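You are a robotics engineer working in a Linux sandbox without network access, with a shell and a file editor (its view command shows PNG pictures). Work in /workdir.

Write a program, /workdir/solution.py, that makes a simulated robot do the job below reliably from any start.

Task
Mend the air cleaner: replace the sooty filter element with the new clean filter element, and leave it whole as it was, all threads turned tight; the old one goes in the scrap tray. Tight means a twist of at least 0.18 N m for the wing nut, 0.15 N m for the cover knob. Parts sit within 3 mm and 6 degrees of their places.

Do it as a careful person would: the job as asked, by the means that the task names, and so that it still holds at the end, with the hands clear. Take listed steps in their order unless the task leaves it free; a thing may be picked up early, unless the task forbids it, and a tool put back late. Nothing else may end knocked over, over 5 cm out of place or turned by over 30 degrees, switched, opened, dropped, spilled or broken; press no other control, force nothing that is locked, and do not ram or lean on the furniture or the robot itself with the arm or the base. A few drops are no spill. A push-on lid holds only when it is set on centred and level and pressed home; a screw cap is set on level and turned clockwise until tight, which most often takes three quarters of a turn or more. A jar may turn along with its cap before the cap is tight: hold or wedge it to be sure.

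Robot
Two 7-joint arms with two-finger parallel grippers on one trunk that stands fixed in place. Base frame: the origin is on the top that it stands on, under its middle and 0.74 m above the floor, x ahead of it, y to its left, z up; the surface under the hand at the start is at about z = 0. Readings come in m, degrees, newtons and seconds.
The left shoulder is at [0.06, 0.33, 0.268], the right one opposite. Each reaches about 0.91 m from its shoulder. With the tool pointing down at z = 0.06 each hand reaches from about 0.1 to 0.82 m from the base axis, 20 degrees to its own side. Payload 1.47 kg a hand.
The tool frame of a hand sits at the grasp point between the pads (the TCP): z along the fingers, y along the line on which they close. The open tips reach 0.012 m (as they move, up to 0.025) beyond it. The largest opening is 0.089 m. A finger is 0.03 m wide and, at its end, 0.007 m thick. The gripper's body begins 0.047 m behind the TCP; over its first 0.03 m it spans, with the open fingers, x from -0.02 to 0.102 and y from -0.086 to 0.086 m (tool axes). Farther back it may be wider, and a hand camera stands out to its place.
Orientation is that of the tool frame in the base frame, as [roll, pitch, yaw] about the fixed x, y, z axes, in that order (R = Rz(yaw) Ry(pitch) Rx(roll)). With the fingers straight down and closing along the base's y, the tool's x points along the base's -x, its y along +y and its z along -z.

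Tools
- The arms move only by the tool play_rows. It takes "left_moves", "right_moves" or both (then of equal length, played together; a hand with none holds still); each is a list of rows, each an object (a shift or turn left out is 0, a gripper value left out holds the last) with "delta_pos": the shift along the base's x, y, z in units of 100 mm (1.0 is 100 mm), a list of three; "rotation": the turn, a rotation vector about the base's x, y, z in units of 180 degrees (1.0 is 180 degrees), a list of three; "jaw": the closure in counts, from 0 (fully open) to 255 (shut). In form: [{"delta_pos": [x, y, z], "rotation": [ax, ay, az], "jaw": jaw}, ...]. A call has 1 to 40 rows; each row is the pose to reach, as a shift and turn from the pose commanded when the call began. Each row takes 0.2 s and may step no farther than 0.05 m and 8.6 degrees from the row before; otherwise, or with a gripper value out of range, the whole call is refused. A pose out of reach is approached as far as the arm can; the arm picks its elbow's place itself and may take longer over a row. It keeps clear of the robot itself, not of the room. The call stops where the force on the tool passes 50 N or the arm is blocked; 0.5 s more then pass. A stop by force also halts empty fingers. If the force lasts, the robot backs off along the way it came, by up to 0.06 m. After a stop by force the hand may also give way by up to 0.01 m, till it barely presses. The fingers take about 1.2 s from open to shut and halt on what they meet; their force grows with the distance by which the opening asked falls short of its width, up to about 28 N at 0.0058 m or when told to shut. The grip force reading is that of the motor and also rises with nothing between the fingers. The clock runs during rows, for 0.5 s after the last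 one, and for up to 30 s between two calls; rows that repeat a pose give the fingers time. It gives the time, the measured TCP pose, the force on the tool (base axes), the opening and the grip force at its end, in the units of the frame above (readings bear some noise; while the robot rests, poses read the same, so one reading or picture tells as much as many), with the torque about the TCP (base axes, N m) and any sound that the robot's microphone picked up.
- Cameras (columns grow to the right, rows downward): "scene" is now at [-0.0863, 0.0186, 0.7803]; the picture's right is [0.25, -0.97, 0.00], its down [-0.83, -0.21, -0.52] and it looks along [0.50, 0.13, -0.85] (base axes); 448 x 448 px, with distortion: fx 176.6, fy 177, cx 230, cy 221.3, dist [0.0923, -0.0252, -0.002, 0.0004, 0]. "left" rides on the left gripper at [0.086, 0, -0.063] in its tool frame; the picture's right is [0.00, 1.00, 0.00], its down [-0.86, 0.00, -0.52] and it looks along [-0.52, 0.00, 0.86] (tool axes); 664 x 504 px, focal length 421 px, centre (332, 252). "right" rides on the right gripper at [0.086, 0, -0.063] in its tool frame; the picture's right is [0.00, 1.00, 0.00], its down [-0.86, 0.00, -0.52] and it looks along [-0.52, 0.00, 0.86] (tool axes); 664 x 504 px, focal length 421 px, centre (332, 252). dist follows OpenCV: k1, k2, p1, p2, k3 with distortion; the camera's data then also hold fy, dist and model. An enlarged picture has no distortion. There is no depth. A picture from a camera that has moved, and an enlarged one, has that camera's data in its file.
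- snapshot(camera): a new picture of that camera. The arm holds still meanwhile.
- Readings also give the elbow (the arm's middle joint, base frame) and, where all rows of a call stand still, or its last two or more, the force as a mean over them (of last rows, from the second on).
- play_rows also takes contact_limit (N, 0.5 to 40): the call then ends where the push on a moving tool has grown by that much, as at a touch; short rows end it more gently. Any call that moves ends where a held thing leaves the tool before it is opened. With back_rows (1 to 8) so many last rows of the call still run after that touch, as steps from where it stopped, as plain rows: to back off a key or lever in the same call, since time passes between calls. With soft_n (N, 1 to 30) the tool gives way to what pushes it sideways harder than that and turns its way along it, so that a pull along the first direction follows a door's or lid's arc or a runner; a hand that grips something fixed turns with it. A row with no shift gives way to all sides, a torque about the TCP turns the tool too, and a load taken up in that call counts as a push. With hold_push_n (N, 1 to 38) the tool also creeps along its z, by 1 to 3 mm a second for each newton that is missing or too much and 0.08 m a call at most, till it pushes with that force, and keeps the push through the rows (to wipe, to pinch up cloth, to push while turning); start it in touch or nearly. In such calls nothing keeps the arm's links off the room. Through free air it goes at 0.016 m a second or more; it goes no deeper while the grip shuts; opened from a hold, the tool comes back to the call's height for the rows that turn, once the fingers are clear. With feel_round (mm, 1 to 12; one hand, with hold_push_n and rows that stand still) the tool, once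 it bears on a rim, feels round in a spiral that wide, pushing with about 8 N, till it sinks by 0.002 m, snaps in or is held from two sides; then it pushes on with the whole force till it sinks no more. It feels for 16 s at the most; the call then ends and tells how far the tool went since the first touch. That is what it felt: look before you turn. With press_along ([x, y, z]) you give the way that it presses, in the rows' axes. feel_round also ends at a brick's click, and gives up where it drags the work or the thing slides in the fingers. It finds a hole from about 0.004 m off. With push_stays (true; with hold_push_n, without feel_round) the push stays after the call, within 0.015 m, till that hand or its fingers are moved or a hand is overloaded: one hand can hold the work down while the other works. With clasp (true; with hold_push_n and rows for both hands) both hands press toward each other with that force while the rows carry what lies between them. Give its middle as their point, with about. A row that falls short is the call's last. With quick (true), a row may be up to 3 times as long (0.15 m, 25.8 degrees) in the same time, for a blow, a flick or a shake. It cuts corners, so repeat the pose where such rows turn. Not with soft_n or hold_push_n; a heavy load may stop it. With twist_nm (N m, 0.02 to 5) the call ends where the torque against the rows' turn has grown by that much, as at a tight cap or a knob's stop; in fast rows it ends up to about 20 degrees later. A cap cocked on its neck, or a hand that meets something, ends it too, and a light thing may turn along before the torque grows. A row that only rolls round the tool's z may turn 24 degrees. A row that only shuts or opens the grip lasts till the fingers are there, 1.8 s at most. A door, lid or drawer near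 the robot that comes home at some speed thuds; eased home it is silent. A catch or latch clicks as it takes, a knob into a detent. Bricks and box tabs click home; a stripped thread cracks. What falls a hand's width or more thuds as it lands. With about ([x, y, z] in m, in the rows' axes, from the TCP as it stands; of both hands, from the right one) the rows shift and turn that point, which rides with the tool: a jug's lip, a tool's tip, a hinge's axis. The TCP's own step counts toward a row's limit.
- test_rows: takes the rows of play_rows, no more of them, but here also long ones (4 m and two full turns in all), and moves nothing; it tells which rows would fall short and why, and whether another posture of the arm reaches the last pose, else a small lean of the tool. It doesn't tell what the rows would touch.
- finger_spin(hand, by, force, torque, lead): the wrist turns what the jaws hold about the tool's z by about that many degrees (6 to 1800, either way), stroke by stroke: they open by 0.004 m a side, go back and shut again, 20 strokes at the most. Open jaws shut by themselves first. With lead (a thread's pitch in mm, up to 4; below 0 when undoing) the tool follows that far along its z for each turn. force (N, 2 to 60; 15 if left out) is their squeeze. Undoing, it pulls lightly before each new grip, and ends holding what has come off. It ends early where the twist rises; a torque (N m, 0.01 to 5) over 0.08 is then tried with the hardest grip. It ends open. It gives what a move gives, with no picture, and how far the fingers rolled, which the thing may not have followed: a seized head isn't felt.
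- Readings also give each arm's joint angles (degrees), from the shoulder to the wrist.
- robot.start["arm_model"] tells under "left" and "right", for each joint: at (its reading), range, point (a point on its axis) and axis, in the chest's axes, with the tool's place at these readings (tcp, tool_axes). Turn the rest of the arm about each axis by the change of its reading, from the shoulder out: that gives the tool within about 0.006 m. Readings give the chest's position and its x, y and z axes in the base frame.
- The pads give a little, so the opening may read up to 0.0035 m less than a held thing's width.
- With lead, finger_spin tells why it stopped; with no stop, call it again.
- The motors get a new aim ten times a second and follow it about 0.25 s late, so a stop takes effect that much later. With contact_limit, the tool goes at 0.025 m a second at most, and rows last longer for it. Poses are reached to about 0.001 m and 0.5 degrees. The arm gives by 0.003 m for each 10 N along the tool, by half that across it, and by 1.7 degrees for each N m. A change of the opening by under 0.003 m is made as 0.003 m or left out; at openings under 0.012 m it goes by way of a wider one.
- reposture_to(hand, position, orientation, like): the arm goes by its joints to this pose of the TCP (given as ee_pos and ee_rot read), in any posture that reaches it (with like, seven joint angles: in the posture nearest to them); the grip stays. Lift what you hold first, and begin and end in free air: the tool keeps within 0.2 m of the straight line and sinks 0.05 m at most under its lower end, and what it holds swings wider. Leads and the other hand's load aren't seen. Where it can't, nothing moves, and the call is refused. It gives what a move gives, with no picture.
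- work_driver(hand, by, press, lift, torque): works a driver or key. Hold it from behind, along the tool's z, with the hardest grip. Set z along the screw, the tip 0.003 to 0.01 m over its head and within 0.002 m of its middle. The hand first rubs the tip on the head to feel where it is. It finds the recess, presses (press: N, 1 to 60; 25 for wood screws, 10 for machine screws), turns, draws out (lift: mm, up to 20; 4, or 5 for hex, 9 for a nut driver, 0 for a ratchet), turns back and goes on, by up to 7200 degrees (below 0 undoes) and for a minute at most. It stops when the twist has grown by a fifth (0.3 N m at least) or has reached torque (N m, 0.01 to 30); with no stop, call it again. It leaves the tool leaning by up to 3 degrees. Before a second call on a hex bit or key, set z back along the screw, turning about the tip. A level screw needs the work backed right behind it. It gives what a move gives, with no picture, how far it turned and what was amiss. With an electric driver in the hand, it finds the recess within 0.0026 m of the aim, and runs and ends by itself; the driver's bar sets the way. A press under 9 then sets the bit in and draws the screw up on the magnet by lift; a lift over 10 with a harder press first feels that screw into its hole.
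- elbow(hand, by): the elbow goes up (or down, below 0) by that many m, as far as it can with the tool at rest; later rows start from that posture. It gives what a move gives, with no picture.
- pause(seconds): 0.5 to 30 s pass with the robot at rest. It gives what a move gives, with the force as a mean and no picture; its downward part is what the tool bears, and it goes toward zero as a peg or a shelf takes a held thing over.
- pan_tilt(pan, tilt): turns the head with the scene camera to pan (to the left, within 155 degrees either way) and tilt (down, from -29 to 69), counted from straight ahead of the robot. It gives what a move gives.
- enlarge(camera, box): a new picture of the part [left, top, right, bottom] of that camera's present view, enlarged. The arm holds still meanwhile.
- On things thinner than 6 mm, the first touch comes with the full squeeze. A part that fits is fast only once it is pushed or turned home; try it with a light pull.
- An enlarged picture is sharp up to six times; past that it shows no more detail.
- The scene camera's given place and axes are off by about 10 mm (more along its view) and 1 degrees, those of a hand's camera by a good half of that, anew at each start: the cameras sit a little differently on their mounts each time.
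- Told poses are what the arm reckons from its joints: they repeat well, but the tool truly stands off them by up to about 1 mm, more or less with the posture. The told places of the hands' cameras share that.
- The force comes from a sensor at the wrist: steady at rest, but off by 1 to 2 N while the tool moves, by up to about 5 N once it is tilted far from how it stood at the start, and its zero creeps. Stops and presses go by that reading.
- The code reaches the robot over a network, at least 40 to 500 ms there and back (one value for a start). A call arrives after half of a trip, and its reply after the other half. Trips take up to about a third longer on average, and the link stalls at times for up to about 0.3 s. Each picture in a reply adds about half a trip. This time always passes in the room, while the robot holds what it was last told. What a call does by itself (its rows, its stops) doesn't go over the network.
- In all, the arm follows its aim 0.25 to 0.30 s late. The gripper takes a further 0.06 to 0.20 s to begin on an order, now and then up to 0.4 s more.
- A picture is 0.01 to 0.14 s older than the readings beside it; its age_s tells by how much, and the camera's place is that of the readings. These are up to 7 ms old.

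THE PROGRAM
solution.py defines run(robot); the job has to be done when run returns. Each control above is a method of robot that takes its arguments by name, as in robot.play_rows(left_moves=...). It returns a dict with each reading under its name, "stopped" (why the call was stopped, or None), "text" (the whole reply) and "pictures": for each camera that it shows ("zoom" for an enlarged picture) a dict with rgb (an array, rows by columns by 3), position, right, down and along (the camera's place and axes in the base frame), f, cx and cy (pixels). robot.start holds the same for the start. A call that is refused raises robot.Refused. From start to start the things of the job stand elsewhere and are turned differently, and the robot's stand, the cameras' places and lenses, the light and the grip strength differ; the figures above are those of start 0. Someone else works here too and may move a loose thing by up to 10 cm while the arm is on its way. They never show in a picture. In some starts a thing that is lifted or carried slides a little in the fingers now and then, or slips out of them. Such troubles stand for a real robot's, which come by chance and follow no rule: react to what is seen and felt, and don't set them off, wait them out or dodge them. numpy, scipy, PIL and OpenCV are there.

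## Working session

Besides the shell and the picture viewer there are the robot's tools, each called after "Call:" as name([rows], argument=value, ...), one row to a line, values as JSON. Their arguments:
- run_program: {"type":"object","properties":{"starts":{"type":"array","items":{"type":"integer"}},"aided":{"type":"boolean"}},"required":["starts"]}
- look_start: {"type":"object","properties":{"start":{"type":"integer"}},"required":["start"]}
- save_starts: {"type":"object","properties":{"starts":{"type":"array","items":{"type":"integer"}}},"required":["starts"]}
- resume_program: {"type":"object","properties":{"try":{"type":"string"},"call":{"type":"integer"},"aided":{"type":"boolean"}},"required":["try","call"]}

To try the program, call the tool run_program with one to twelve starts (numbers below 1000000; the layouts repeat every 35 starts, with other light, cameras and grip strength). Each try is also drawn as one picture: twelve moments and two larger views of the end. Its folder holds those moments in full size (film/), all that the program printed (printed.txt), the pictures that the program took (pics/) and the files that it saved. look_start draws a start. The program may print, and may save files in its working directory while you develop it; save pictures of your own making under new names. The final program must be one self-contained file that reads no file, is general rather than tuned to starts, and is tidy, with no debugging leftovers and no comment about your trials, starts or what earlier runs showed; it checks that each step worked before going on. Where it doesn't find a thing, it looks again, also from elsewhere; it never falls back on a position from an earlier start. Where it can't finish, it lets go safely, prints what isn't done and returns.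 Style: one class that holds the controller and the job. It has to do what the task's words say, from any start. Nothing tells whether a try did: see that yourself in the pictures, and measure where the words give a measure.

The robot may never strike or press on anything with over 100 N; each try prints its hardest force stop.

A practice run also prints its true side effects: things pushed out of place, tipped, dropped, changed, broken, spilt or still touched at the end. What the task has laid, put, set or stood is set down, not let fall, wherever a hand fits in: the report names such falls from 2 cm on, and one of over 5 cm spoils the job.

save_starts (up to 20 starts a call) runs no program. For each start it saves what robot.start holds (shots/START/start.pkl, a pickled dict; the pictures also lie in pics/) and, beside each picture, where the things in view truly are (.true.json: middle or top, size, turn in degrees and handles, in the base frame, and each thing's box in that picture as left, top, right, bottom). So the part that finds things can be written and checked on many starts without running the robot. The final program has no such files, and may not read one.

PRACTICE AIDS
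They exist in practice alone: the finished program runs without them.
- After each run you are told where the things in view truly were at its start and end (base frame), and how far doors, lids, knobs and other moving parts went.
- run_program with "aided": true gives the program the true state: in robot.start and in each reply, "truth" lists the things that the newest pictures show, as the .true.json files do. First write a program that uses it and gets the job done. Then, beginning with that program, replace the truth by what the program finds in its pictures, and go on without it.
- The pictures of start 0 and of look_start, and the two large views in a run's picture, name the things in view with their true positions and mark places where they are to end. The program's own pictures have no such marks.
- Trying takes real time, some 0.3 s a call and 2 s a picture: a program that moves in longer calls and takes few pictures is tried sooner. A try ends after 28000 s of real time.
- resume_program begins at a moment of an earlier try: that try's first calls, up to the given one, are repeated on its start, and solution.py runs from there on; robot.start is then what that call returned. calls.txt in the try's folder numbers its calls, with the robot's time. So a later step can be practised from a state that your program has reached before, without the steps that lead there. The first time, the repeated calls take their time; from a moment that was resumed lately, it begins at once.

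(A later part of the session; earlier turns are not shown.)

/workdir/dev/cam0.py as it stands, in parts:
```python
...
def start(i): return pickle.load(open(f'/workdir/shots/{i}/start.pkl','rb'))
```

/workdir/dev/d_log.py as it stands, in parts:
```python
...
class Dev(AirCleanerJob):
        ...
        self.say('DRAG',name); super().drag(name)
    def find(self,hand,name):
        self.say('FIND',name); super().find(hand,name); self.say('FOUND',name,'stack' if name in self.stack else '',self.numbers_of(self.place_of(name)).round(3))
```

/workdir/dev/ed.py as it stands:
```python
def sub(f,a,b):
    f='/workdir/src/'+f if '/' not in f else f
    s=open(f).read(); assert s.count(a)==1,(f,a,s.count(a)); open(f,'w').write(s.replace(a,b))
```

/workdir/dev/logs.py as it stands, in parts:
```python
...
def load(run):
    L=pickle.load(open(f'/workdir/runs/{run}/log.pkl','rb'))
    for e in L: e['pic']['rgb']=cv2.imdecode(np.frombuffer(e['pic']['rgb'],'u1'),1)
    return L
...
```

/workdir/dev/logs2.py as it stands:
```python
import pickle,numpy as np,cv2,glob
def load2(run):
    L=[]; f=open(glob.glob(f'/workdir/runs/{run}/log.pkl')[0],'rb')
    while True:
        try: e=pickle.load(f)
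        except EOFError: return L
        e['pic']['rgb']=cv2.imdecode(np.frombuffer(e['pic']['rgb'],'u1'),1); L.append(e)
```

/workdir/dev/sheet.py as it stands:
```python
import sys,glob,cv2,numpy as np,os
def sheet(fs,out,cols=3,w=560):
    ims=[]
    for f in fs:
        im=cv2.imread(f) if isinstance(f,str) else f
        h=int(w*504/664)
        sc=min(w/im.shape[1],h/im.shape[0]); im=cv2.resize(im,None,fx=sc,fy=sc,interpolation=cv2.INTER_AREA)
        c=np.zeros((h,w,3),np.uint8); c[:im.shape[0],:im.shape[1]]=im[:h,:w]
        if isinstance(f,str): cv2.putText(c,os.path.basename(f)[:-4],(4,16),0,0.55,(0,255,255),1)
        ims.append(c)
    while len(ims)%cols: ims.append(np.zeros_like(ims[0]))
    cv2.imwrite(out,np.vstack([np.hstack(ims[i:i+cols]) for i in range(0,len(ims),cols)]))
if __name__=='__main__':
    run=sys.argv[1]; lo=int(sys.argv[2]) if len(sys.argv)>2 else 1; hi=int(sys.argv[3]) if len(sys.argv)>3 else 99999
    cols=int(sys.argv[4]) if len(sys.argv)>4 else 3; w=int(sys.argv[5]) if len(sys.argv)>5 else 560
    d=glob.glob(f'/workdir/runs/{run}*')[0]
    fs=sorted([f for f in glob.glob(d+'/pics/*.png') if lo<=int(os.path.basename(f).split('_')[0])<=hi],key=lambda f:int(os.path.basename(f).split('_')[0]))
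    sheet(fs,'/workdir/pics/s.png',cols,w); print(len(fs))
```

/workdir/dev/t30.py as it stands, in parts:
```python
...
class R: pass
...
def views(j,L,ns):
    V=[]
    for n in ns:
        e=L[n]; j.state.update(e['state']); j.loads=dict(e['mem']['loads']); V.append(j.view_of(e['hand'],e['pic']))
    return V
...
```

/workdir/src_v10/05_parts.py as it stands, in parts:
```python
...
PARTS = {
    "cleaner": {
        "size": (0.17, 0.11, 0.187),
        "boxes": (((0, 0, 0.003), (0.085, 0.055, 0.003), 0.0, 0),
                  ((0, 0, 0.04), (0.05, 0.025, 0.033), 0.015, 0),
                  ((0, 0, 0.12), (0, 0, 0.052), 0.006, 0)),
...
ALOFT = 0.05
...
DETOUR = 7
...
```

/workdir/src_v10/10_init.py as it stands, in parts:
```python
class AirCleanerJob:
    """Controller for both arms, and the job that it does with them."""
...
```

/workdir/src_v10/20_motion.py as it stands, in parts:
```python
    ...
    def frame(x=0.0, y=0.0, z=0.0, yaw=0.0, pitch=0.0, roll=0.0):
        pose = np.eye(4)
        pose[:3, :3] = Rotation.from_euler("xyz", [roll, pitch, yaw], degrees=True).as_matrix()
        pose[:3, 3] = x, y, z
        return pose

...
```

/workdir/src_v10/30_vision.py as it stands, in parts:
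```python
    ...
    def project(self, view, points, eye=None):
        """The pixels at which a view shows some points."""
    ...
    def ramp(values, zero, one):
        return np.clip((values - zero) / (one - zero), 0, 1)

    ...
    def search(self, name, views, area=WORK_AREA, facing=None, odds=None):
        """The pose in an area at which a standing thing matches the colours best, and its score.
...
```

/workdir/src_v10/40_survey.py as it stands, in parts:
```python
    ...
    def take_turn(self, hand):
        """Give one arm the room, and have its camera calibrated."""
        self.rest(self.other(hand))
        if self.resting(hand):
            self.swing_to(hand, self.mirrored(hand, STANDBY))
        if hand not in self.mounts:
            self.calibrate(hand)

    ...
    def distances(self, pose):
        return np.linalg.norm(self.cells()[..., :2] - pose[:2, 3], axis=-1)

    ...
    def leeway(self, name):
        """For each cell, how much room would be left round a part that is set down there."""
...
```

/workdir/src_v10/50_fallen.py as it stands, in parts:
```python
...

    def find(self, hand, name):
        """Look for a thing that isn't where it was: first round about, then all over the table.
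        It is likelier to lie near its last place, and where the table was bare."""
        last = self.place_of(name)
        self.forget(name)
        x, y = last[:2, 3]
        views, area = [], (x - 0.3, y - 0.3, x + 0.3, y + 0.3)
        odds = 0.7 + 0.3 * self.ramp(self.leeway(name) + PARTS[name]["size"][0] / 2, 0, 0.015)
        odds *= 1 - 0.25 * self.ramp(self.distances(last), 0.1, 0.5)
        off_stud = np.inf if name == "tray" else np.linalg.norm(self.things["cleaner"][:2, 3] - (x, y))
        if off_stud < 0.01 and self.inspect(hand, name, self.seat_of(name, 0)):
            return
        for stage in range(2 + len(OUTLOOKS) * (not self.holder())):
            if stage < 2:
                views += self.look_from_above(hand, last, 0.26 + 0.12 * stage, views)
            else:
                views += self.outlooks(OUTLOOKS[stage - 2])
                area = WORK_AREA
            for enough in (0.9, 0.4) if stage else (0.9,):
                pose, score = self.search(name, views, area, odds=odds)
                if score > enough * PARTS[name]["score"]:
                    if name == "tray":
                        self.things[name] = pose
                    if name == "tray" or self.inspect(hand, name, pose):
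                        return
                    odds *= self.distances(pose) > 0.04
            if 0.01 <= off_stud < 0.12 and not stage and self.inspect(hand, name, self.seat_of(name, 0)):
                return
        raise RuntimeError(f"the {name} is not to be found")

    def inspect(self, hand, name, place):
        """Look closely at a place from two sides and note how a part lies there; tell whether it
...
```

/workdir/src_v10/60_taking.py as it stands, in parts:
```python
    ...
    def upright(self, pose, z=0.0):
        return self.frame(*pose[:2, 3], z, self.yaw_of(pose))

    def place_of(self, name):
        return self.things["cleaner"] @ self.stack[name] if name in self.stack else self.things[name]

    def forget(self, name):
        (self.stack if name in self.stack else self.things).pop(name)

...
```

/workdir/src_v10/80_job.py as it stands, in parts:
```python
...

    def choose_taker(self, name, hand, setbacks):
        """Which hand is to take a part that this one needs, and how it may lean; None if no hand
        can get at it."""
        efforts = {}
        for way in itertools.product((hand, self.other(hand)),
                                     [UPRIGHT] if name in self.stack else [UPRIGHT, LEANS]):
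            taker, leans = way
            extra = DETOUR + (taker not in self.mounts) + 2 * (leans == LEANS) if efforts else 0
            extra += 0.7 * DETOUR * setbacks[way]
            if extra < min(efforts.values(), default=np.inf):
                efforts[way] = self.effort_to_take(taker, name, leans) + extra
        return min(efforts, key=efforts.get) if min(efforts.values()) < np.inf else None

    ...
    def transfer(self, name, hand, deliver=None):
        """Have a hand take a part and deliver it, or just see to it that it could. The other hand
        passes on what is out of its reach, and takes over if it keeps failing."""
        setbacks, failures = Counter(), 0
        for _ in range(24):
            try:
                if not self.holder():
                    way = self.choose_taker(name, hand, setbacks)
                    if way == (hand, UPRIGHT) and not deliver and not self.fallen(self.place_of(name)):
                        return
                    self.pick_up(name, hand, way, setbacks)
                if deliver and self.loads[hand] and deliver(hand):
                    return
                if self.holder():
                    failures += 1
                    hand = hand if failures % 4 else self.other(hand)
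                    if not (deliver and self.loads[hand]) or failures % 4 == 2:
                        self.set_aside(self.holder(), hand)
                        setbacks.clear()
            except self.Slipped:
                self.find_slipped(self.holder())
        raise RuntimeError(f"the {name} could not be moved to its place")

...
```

View /workdir/pics/s.png

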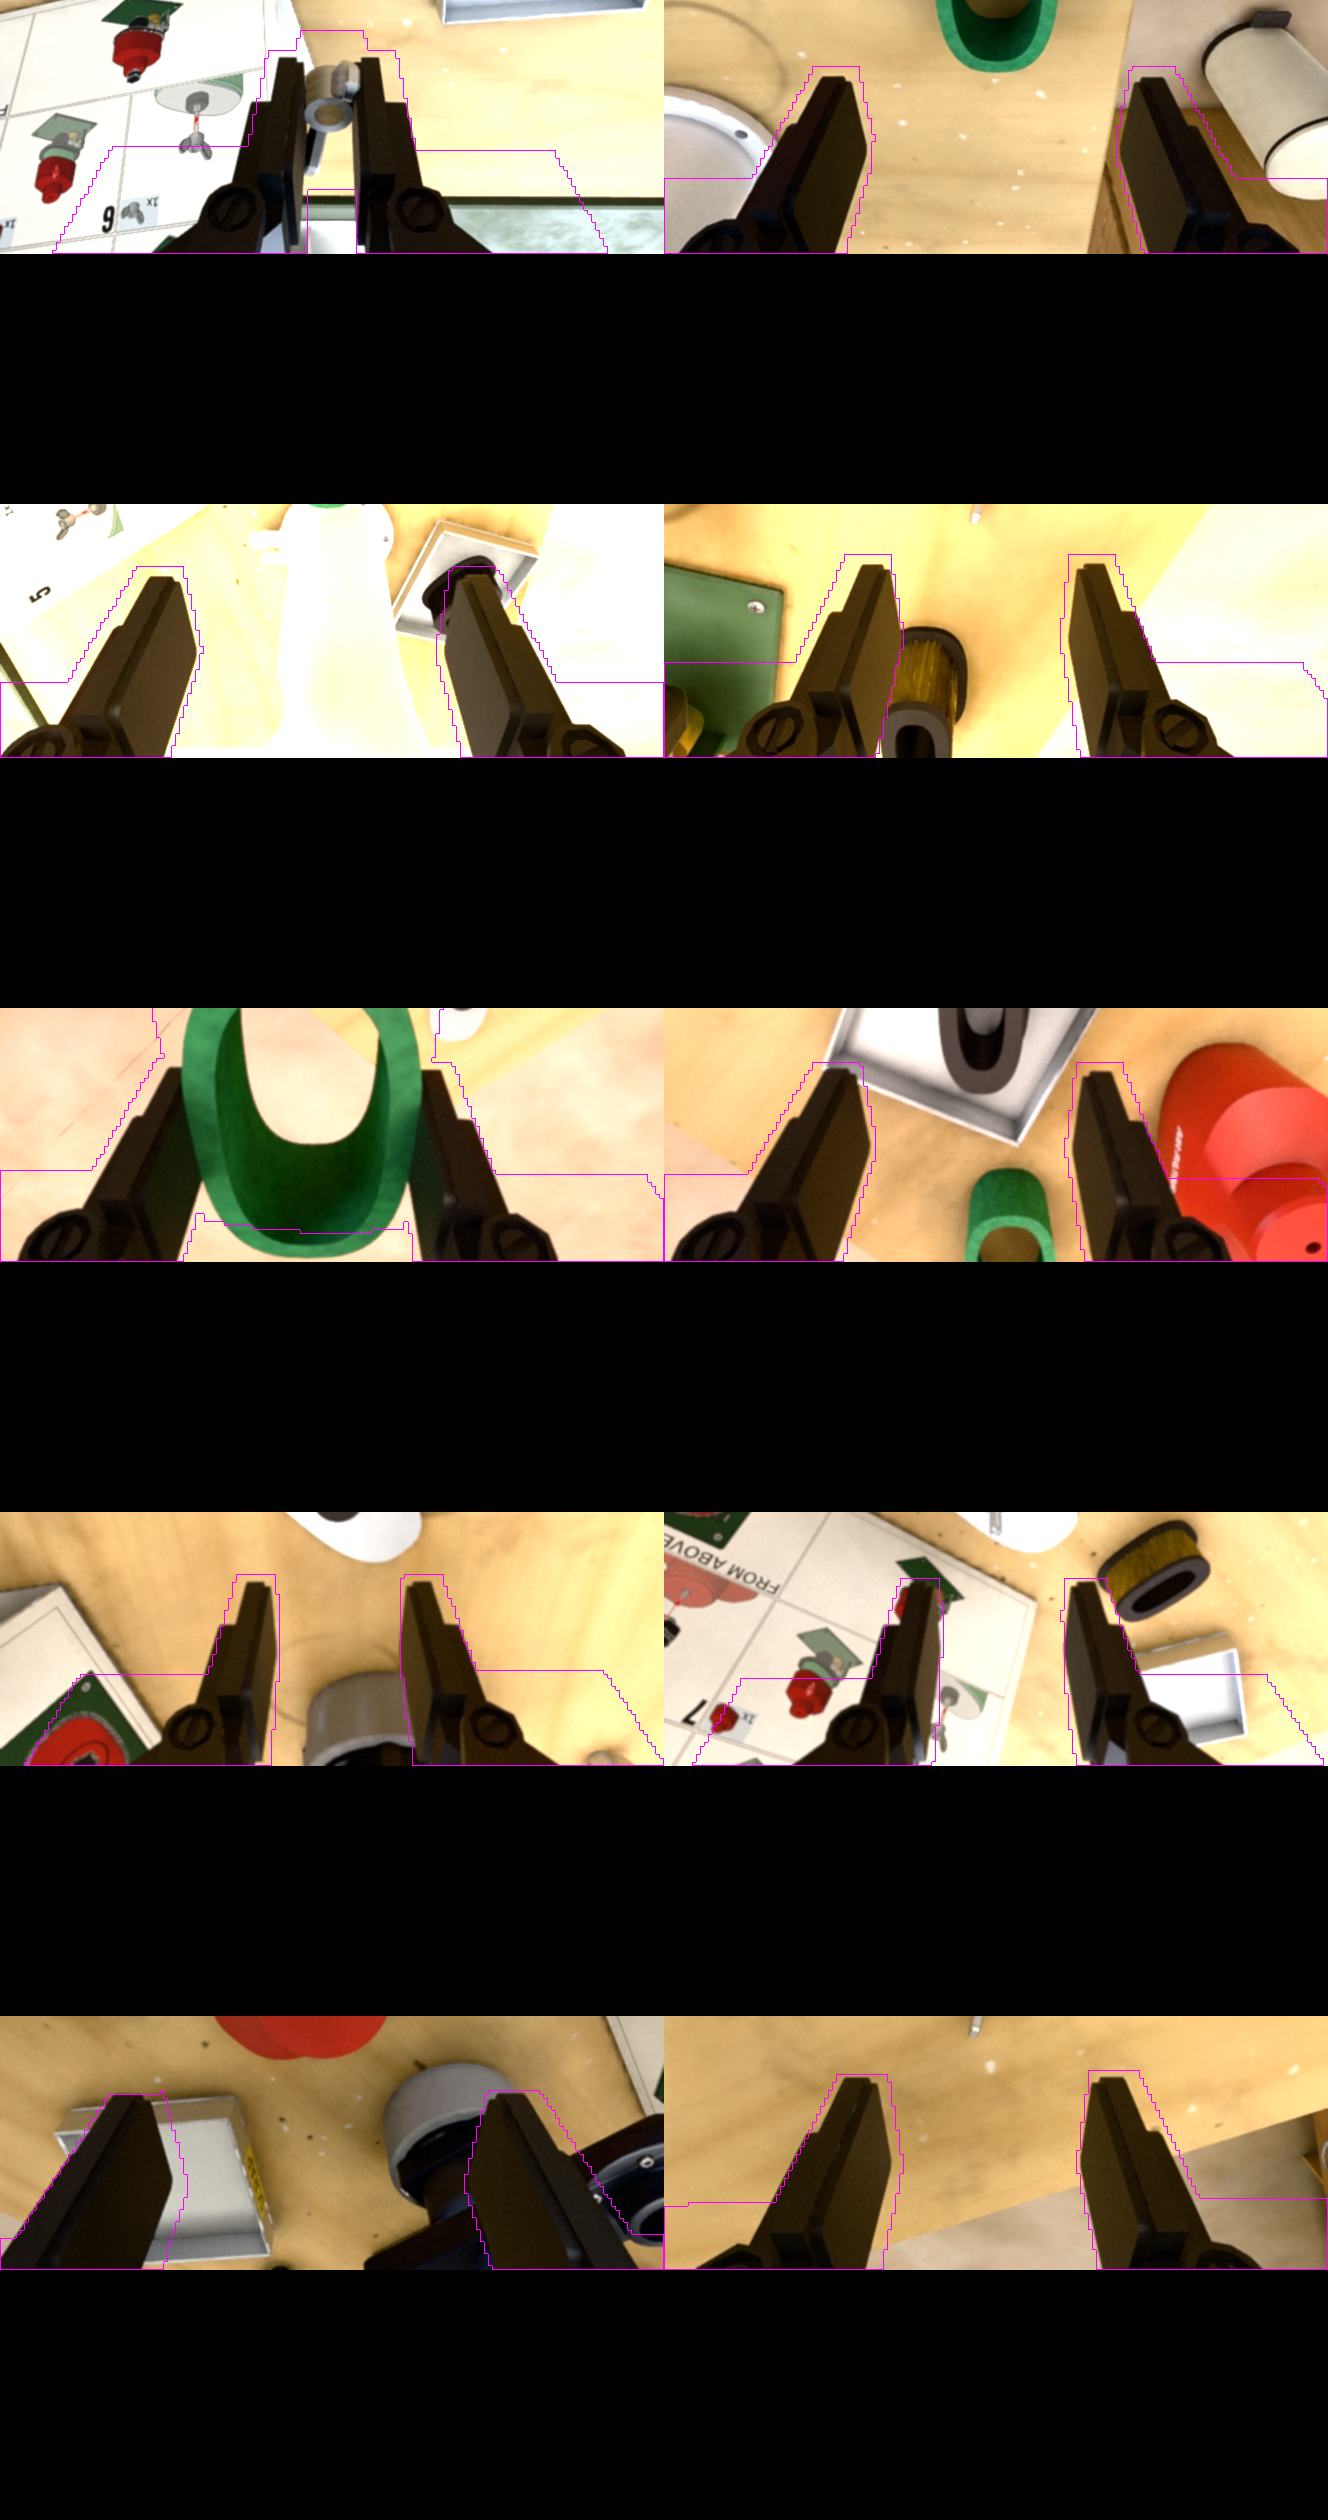

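```bash
cd /workdir/dev; cat > t53.py <<'E'
"""Best false score for small parts in single logged views, with and without a wider occlusion margin."""
from t30 import *
import glob,os
R_=[]
for run in sorted(os.path.basename(os.path.dirname(f)) for f in glob.glob('/workdir/runs/040*/log.pkl'))[:8]:
    s=int(run.split('start')[1]); L=load2(run)
    r=R(); r.start=pickle.load(open(f'/workdir/shots/{s%35}/start.pkl','rb')); j=S.AirCleanerJob(r)
    C=[n for n,e in enumerate(L) if {'nut','knob'}<=set(e['mem']['things']) and e['hand'] in e['mem']['mounts'] and not any(e['mem']['loads'].values()) and e['state'][e['hand']+'_ee_pos'][2]>0.22]
    fr=j.free_range
    for n in C[:6:2]:
        m=L[n]['mem']; j.__dict__.update(m); j.things=dict(j.things); j.stack=dict(j.stack)
        v=views(j,L,[n])[0]; x,y=v['tool'][:2,3]; o=[]
        for name in('nut','knob'):
            true=j.things.pop(name); last=j.frame(x,y)
            odds=0.7+0.3*j.ramp(j.leeway(name)+S.PARTS[name]['size'][0]/2,0,0.015); odds*=1-0.25*j.ramp(j.distances(last),0.1,0.5)
            for k in(1,5):
                j.free_range=lambda *a:cv2.erode(fr(*a),np.ones((k,k),'u1'))
                od=odds*(j.distances(true)>0.04)*(1-0.3*(j.brink>0.9)*(k>1))
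                p,sc=j.search(name,[v],(x-.3,y-.3,x+.3,y+.3),odds=od); q,st=j.search(name,[v],(true[0,3]-.01,true[1,3]-.01,true[0,3]+.01,true[1,3]+.01),odds=odds)
                o.append('%s k%d false %.2f %s true %.2f'%(name,k,sc,j.project(v,p[None,:3,3])[0].astype(int),st))
            j.things[name]=true
        print(run,n,' | '.join(o),flush=True)
E
time python3 t53.py
```

```text
040_start213 22 nut k1 false 0.48 [302 306] true 0.68 | nut k5 false 0.45 [353 296] true 0.68 | knob k1 false 0.17 [542  69] true 0.74 | knob k5 false 0.13 [241 255] true 0.74
040_start213 28 nut k1 false 0.47 [531 100] true 0.10 | nut k5 false 0.47 [531 100] true 0.10 | knob k1 false 0.25 [111 374] true 0.45 | knob k5 false 0.18 [112 383] true 0.45
040_start213 36 nut k1 false 0.47 [552 115] true 0.10 | nut k5 false 0.48 [551 119] true 0.10 | knob k1 false 0.23 [ 81 363] true 0.51 | knob k5 false 0.16 [ 98 369] true 0.51
040_start214 26 nut k1 false 0.47 [380 400] true 0.68 | nut k5 false 0.40 [372 402] true 0.65 | knob k1 false 0.20 [285 324] true 0.11 | knob k5 false 0.15 [300 308] true 0.11
040_start214 35 nut k1 false 0.40 [594 250] true 0.72 | nut k5 false 0.33 [589 256] true 0.72 | knob k1 false 0.12 [457 -17] true 0.10 | knob k5 false 0.13 [368 249] true 0.10
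040_start214 44 nut k1 false 0.61 [310 191] true 0.09 | nut k5 false 0.61 [310 191] true 0.09 | knob k1 false 0.54 [276 201] true 0.08 | knob k5 false 0.54 [276 201] true 0.08
040_start218 26 nut k1 false 0.42 [ 23 243] true 0.20 | nut k5 false 0.36 [ 23 243] true 0.11 | knob k1 false 0.22 [ 31 335] true 0.10 | knob k5 false 0.16 [ 31 335] true 0.10
040_start218 32 nut k1 false 0.49 [ 23 181] true 0.53 | nut k5 false 0.42 [ 23 171] true 0.51 | knob k1 false 0.23 [ 33 329] true 0.10 | knob k5 false 0.16 [ 33 329] true 0.10
040_start218 40 nut k1 false 0.49 [ 23 266] true 0.55 | nut k5 false 0.42 [ 24 260] true 0.55 | knob k1 false 0.26 [ 41 336] true 0.10 | knob k5 false 0.18 [ 41 336] true 0.10
040_start219 26 nut k1 false 0.44 [593 291] true 0.11 | nut k5 false 0.39 [608 280] true 0.11 | knob k1 false 0.24 [598 286] true 0.10 | knob k5 false 0.19 [603 291] true 0.10
040_start219 32 nut k1 false 0.49 [ 24 157] true 0.71 | nut k5 false 0.40 [ 23 146] true 0.71 | knob k1 false 0.26 [ 89 345] true 0.10 | knob k5 false 0.18 [ 89 345] true 0.10
040_start219 41 nut k1 false 0.48 [640 255] true 0.66 | nut k5 false 0.39 [639 249] true 0.66 | knob k1 false 0.16 [355 374] true 0.10 | knob k5 false 0.12 [475 -26] true 0.10
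040_start223 26 nut k1 false 0.45 [551  67] true 0.10 | nut k5 false 0.41 [541  97] true 0.10 | knob k1 false 0.23 [560  70] true 0.58 | knob k5 false 0.19 [553  87] true 0.58
040_start223 32 nut k1 false 0.56 [ 24 125] true 0.09 | nut k5 false 0.56 [ 24 125] true 0.09 | knob k1 false 0.24 [118 389] true 0.10 | knob k5 false 0.21 [120 387] true 0.10
040_start223 40 nut k1 false 0.50 [ 25 217] true 0.09 | nut k5 false 0.50 [ 25 217] true 0.09 | knob k1 false 0.24 [ 63 332] true 0.10 | knob k5 false 0.21 [ 73 335] true 0.10
040_start224 22 nut k1 false 0.36 [178 173] true 0.10 | nut k5 false 0.30 [508 371] true 0.10 | knob k1 false 0.17 [507 264] true 0.50 | knob k5 false 0.13 [232 200] true 0.50
040_start224 28 nut k1 false 0.44 [ 24 121] true 0.71 | nut k5 false 0.31 [ 24 121] true 0.71 | knob k1 false 0.13 [416 285] true 0.76 | knob k5 false 0.12 [209 316] true 0.76
040_start224 38 nut k1 false 0.45 [640 204] true 0.71 | nut k5 false 0.33 [289 418] true 0.71 | knob k1 false 0.14 [205  29] true 0.76 | knob k5 false 0.13 [294 299] true 0.76
040_start225 26 nut k1 false 0.48 [ 39 244] true 0.09 | nut k5 false 0.45 [ 39 244] true 0.09 | knob k1 false 0.26 [307 421] true 0.75 | knob k5 false 0.18 [307 421] true 0.72
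040_start225 35 nut k1 false 0.47 [639 115] true 0.09 | nut k5 false 0.41 [637 112] true 0.09 | knob k1 false 0.13 [448 294] true 0.18 | knob k5 false 0.12 [476 286] true 0.18
040_start225 43 nut k1 false 0.50 [640 210] true 0.09 | nut k5 false 0.44 [639 203] true 0.09 | knob k1 false 0.13 [479 300] true 0.19 | knob k5 false 0.13 [474 292] true 0.19
040_start231 26 nut k1 false 0.46 [ 56 259] true 0.62 | nut k5 false 0.44 [ 44 248] true 0.57 | knob k1 false 0.21 [201 247] true 0.14 | knob k5 false 0.13 [236 256] true 0.10
040_start231 32 nut k1 false 0.43 [632 136] true 0.10 | nut k5 false 0.37 [638 101] true 0.10 | knob k1 false 0.16 [500  67] true 0.09 | knob k5 false 0.12 [498  80] true 0.09
040_start231 40 nut k1 false 0.40 [478 258] true 0.10 | nut k5 false 0.41 [478 258] true 0.10 | knob k1 false 0.12 [402 -17] true 0.10 | knob k5 false 0.12 [402 -17] true 0.10
real	0m33.248s
user	0m32.970s
sys	0m0.346s
```

```bash
cd /workdir; python3 - <<'E'
import sys; sys.path.insert(0,'/workdir/dev')
from ed import sub
sub('50_fallen.py','''    def find(self, hand, name):
        """Look for a thing that isn't where it was: first round about, then all over the table.
        It is likelier to lie near its last place, and where the table was bare."""
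        last = self.place_of(name)
        self.forget(name)
''','''    def find(self, hand, name, missed=True):
        """Look for a thing: where it was, unless it has been missed there, then round about, then
        all over the table. It is likelier to lie near its last place, and where the table was bare."""
        last = self.place_of(name)
        self.forget(name)
        if not missed and self.inspect(hand, name, self.under(name, last)):
            return
''')
sub('50_fallen.py','''            if stage < 2:
                views +=''','''            if stage < 2:
                self.take_turn(hand)
                views +=''')
E
grep -n "def inspect" -A3 src/50_fallen.py; cat dev/d_drop.py dev/d_full.py; cat dev/sum.sh
```

```text
51:    def inspect(self, hand, name, place):
52-        """Look closely at a place from two sides and note how a part lies there; tell whether it
53-        is there at all."""
54-        height = max(0.09 + 0.7 * PARTS[name]["size"][0], 0.25 * (place[2, 3] > ALOFT))

class Dropper(Dev):
    """Practice only: lets go of loads on the way, to exercise the recovery."""
    left=None; drops=0; chance=0.4
    def call(self,control,**a):
        h=self.holder(); rows=h and a.get(h+'_moves')
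        if not h: self.left=None
        if control=='play_rows' and rows and not any('jaw' in r for r in rows):
            if self.left is None:
                r=self.dice; name=self.loads[h][0]
                p=self.chance*(0.3 if name in self.dropped else 1)
                self.left=(r.uniform(0.02,0.14) if r.uniform()<0.6 else r.uniform(0.14,0.45)) if r.uniform()<p else 1e9
            run=np.cumsum(np.linalg.norm(np.diff([[0,0,0]]+[r['delta_pos'] for r in rows],axis=0),axis=1))/10
            if run[-1]>self.left and 'contact_limit' not in a:
                k=int(np.searchsorted(run,self.left)); rows=[dict(r) for r in rows[:k+4]]
                for r in rows[k:]: r['jaw']=int(255*(1-(self.spans[h]+0.007)/OPEN))
                rows+=rows[-1:]*2
                self.dropped.add(self.loads[h][0]); self.left=None
                super().call(control,**{h+'_moves':rows[:40]}); self.say('DROPPED',self.loads[h][0],self.tool(h)[:3,3]); raise self.Slipped
            self.left-=run[-1]
        return super().call(control,**a)
def run(robot):
    sys.stdout=open('out.txt','w',buffering=1)
    j=Dropper(robot); j.dropped=set(); j.dice=np.random.default_rng(int(abs(robot.start['right_ee_pos'][0])*1e4+robot.start['pictures']['left']['rgb'].sum()))
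    try: j.mend(); print('DONE')
    except RuntimeError as e: print('GAVE UP',e); j.give_up(e)
    except Exception:
        import traceback; traceback.print_exc(file=sys.stdout)
def run(robot):
    sys.stdout=open('out.txt','w',buffering=1)
    j=Dev(robot)
    try: j.mend(); print('DONE')
    except RuntimeError as e: print('GAVE UP',e); j.give_up(e)
    except Exception:
        import traceback; traceback.print_exc(file=sys.stdout)
#!/bin/bash
for d in /workdir/runs/$1_start*; do echo "== $(basename $d) $(grep '^\[' $d/out.txt | tail -1 | cut -d']' -f1)]"; grep -E 'TAKE.*False|FIT.*False|SCRAP False|FIND|MADE OUT|GAVE|DONE|Traceback|Error|SET DOWN -> False|DROPPED|DRAG|FIT knob True' $d/out.txt | sed 's/^\[\([0-9]*\) [0-9 ]*\]/\1/; s/  */ /g; s/MADE OUT [a-z ]*\[[^]]*\] yaw [-0-9]* /~/; s/ yaw [-0-9.]*//' | uniq | tr '\n' ';' | cut -c1-${2:-1500}; echo; done
```

```bash
cd /workdir; python3 - <<'E'
import sys; sys.path.insert(0,'/workdir/dev')
from ed import sub
sub('50_fallen.py','''        if not missed and self.inspect(hand, name, self.under(name, last)):
            return
''','''        if not missed and last[2, 3] < ALOFT and self.inspect(hand, name, self.upright(last)):
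            return
''')
sub('80_job.py','''            self.take_turn(hand)
            self.find(hand, name)
''','''            self.find(hand, name, missed=False)
''')
sub('80_job.py','''    def choose_taker(self, name, hand, setbacks):
        """Which hand is to take a part that this one needs, and how it may lean; None if no hand
        can get at it."""''','''    def choose_taker(self, name, hand, setbacks, detour=DETOUR):
        """Which hand is to take a part that this one needs, and how it may lean; None if no hand
        can get at it. Any way but this hand's, upright, has the price of a detour."""''')
sub('80_job.py','''extra = DETOUR + (taker not in''','''extra = detour + (taker not in''')
sub('80_job.py','''way = self.choose_taker(name, hand, setbacks)''','''way = self.choose_taker(name, hand, setbacks, DETOUR * (3 if failures else 1))''')
E
sed -i 's/def find(self,hand,name):/def find(self,hand,name,**k):/; s/super().find(hand,name);/super().find(hand,name,**k);/' dev/d_log.py; grep -n "def find\|choose_taker" dev/*.py | grep -v "^dev/t" | head; sed -n 15,50p src/50_fallen.py; sed -n 18,85p src/80_job.py
```

```text
dev/d_flip.py:27:            way=self.choose_taker(name,hand,sb)
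dev/d_log.py:60:    def find(self,hand,name,**k):
dev/sol_v1.py:1030:    def find(self, hand, name):
dev/sol_v1.py:1566:    def choose_taker(self, name, hand, setbacks):
dev/sol_v1.py:1585:                taker, leans = self.choose_taker(name, hand, setbacks)
        self.let_go(hand, self.spans[hand] + 0.016, self.station(hand)[2] + 0.04)
        self.find(hand, name)

    def find(self, hand, name, missed=True):
        """Look for a thing: where it was, unless it has been missed there, then round about, then
        all over the table. It is likelier to lie near its last place, and where the table was bare."""
        last = self.place_of(name)
        self.forget(name)
        if not missed and last[2, 3] < ALOFT and self.inspect(hand, name, self.upright(last)):
            return
        x, y = last[:2, 3]
        views, area = [], (x - 0.3, y - 0.3, x + 0.3, y + 0.3)
        odds = 0.7 + 0.3 * self.ramp(self.leeway(name) + PARTS[name]["size"][0] / 2, 0, 0.015)
        odds *= 1 - 0.25 * self.ramp(self.distances(last), 0.1, 0.5)
        off_stud = np.inf if name == "tray" else np.linalg.norm(self.things["cleaner"][:2, 3] - (x, y))
        if off_stud < 0.01 and self.inspect(hand, name, self.seat_of(name, 0)):
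            return
        for stage in range(2 + len(OUTLOOKS) * (not self.holder())):
            if stage < 2:
                self.take_turn(hand)
                views += self.look_from_above(hand, last, 0.26 + 0.12 * stage, views)
            else:
                views += self.outlooks(OUTLOOKS[stage - 2])
                area = WORK_AREA
            for enough in (0.9, 0.4) if stage else (0.9,):
                pose, score = self.search(name, views, area, odds=odds)
                if score > enough * PARTS[name]["score"]:
                    if name == "tray":
                        self.things[name] = pose
                    if name == "tray" or self.inspect(hand, name, pose):
                        return
                    odds *= self.distances(pose) > 0.04
            if 0.01 <= off_stud < 0.12 and not stage and self.inspect(hand, name, self.seat_of(name, 0)):
                return
        raise RuntimeError(f"the {name} is not to be found")

    def choose_taker(self, name, hand, setbacks, detour=DETOUR):
        """Which hand is to take a part that this one needs, and how it may lean; None if no hand
        can get at it. Any way but this hand's, upright, has the price of a detour."""
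        efforts = {}
        for way in itertools.product((hand, self.other(hand)),
                                     [UPRIGHT] if name in self.stack else [UPRIGHT, LEANS]):
            taker, leans = way
            extra = detour + (taker not in self.mounts) + 2 * (leans == LEANS) if efforts else 0
            extra += 0.7 * DETOUR * setbacks[way]
            if extra < min(efforts.values(), default=np.inf):
                efforts[way] = self.effort_to_take(taker, name, leans) + extra
        return min(efforts, key=efforts.get) if min(efforts.values()) < np.inf else None

    def make_room(self, name, hand):
        """Get a part that no hand can take into the open: move a loose neighbour, or else drag it."""
        gaps = {other: np.linalg.norm(pose[:2, 3] - self.things[name][:2, 3]) - PARTS[other]["size"][0] / 2
                for other, pose in self.things.items() if other in AS_LEFT and other != name}
        for other in sorted(gaps, key=gaps.get):
            if gaps[other] < 0.06 + PARTS[name]["size"][0] / 2 and self.choose_taker(other, hand, Counter()):
                self.shun(self.things[other])
                self.transfer(other, hand, self.set_aside)
                return
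        self.drag(name)

    def pick_up(self, name, hand, way, setbacks):
        """Take a part in the chosen way, or look at it closely if there is none. If that has been
        in vain, make room."""
        stuck = setbacks.total() == 4 if way else setbacks[None]
        if stuck and name in self.things and self.lowest(name, self.things[name]) < ALOFT:
            self.make_room(name, hand)
        elif way:
            self.take_turn(way[0])
            if self.take(way[0], name, way[1]):
                return
            self.shun(self.place_of(name))
        elif name in self.things:
            self.find(hand, name, missed=False)
        setbacks[way] += 1
        if setbacks.total() > 8:
            raise RuntimeError(f"the {name} could not be taken")

    def transfer(self, name, hand, deliver=None):
        """Have a hand take a part and deliver it, or just see to it that it could. The other hand
        passes on what is out of its reach, and takes over if it keeps failing."""
        setbacks, failures = Counter(), 0
        for _ in range(24):
            try:
                if not self.holder():
                    way = self.choose_taker(name, hand, setbacks, DETOUR * (3 if failures else 1))
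                    if way == (hand, UPRIGHT) and not deliver and not self.fallen(self.place_of(name)):
                        return
                    self.pick_up(name, hand, way, setbacks)
                if deliver and self.loads[hand] and deliver(hand):
                    return
                if self.holder():
                    failures += 1
                    hand = hand if failures % 4 else self.other(hand)
                    if not (deliver and self.loads[hand]) or failures % 4 == 2:
                        self.set_aside(self.holder(), hand)
                        setbacks.clear()
            except self.Slipped:
                self.find_slipped(self.holder())
        raise RuntimeError(f"the {name} could not be moved to its place")

    def mend(self):
        """Take the cleaner apart, scrap the old element and build it up again with the new one."""
        self.survey()
        for hand in SIDE:
```

```bash
cd /workdir; ls; md5sum solution.py; diff -r src src_v10; wc -l src/*
```

```text
dev
mont.py
pics
runs
shots
solution.py
src
src_v1
src_v10
src_v2
src_v3
src_v4
src_v5
src_v6
src_v7
src_v8
src_v9
start0
tab.py
17bc78db90cb6523d5e58291447dfb5c  solution.py
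diff -r src/50_fallen.py src_v10/50_fallen.py
18,20c18,20
<     def find(self, hand, name, missed=True):
<         """Look for a thing: where it was, unless it has been missed there, then round about, then
<         all over the table. It is likelier to lie near its last place, and where the table was bare."""
---
>     def find(self, hand, name):
>         """Look for a thing that isn't where it was: first round about, then all over the table.
>         It is likelier to lie near its last place, and where the table was bare."""
23,24d22
<         if not missed and last[2, 3] < ALOFT and self.inspect(hand, name, self.upright(last)):
<             return
34d31
<                 self.take_turn(hand)
diff -r src/80_job.py src_v10/80_job.py
18c18
<     def choose_taker(self, name, hand, setbacks, detour=DETOUR):
---
>     def choose_taker(self, name, hand, setbacks):
20c20
<         can get at it. Any way but this hand's, upright, has the price of a detour."""
---
>         can get at it."""
25c25
<             extra = detour + (taker not in self.mounts) + 2 * (leans == LEANS) if efforts else 0
---
>             extra = DETOUR + (taker not in self.mounts) + 2 * (leans == LEANS) if efforts else 0
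54c54,55
<             self.find(hand, name, missed=False)
---
>             self.take_turn(hand)
>             self.find(hand, name)
66c67
<                     way = self.choose_taker(name, hand, setbacks, DETOUR * (3 if failures else 1))
---
>                     way = self.choose_taker(name, hand, setbacks)
    58 src/00_head.py
   158 src/05_parts.py
    31 src/10_init.py
   486 src/20_motion.py
   178 src/30_vision.py
   165 src/35_edges.py
   216 src/40_survey.py
   276 src/50_fallen.py
   205 src/60_taking.py
   117 src/65_placing.py
   142 src/70_fitting.py
   113 src/80_job.py
     8 src/90_run.py
  2153 total
```

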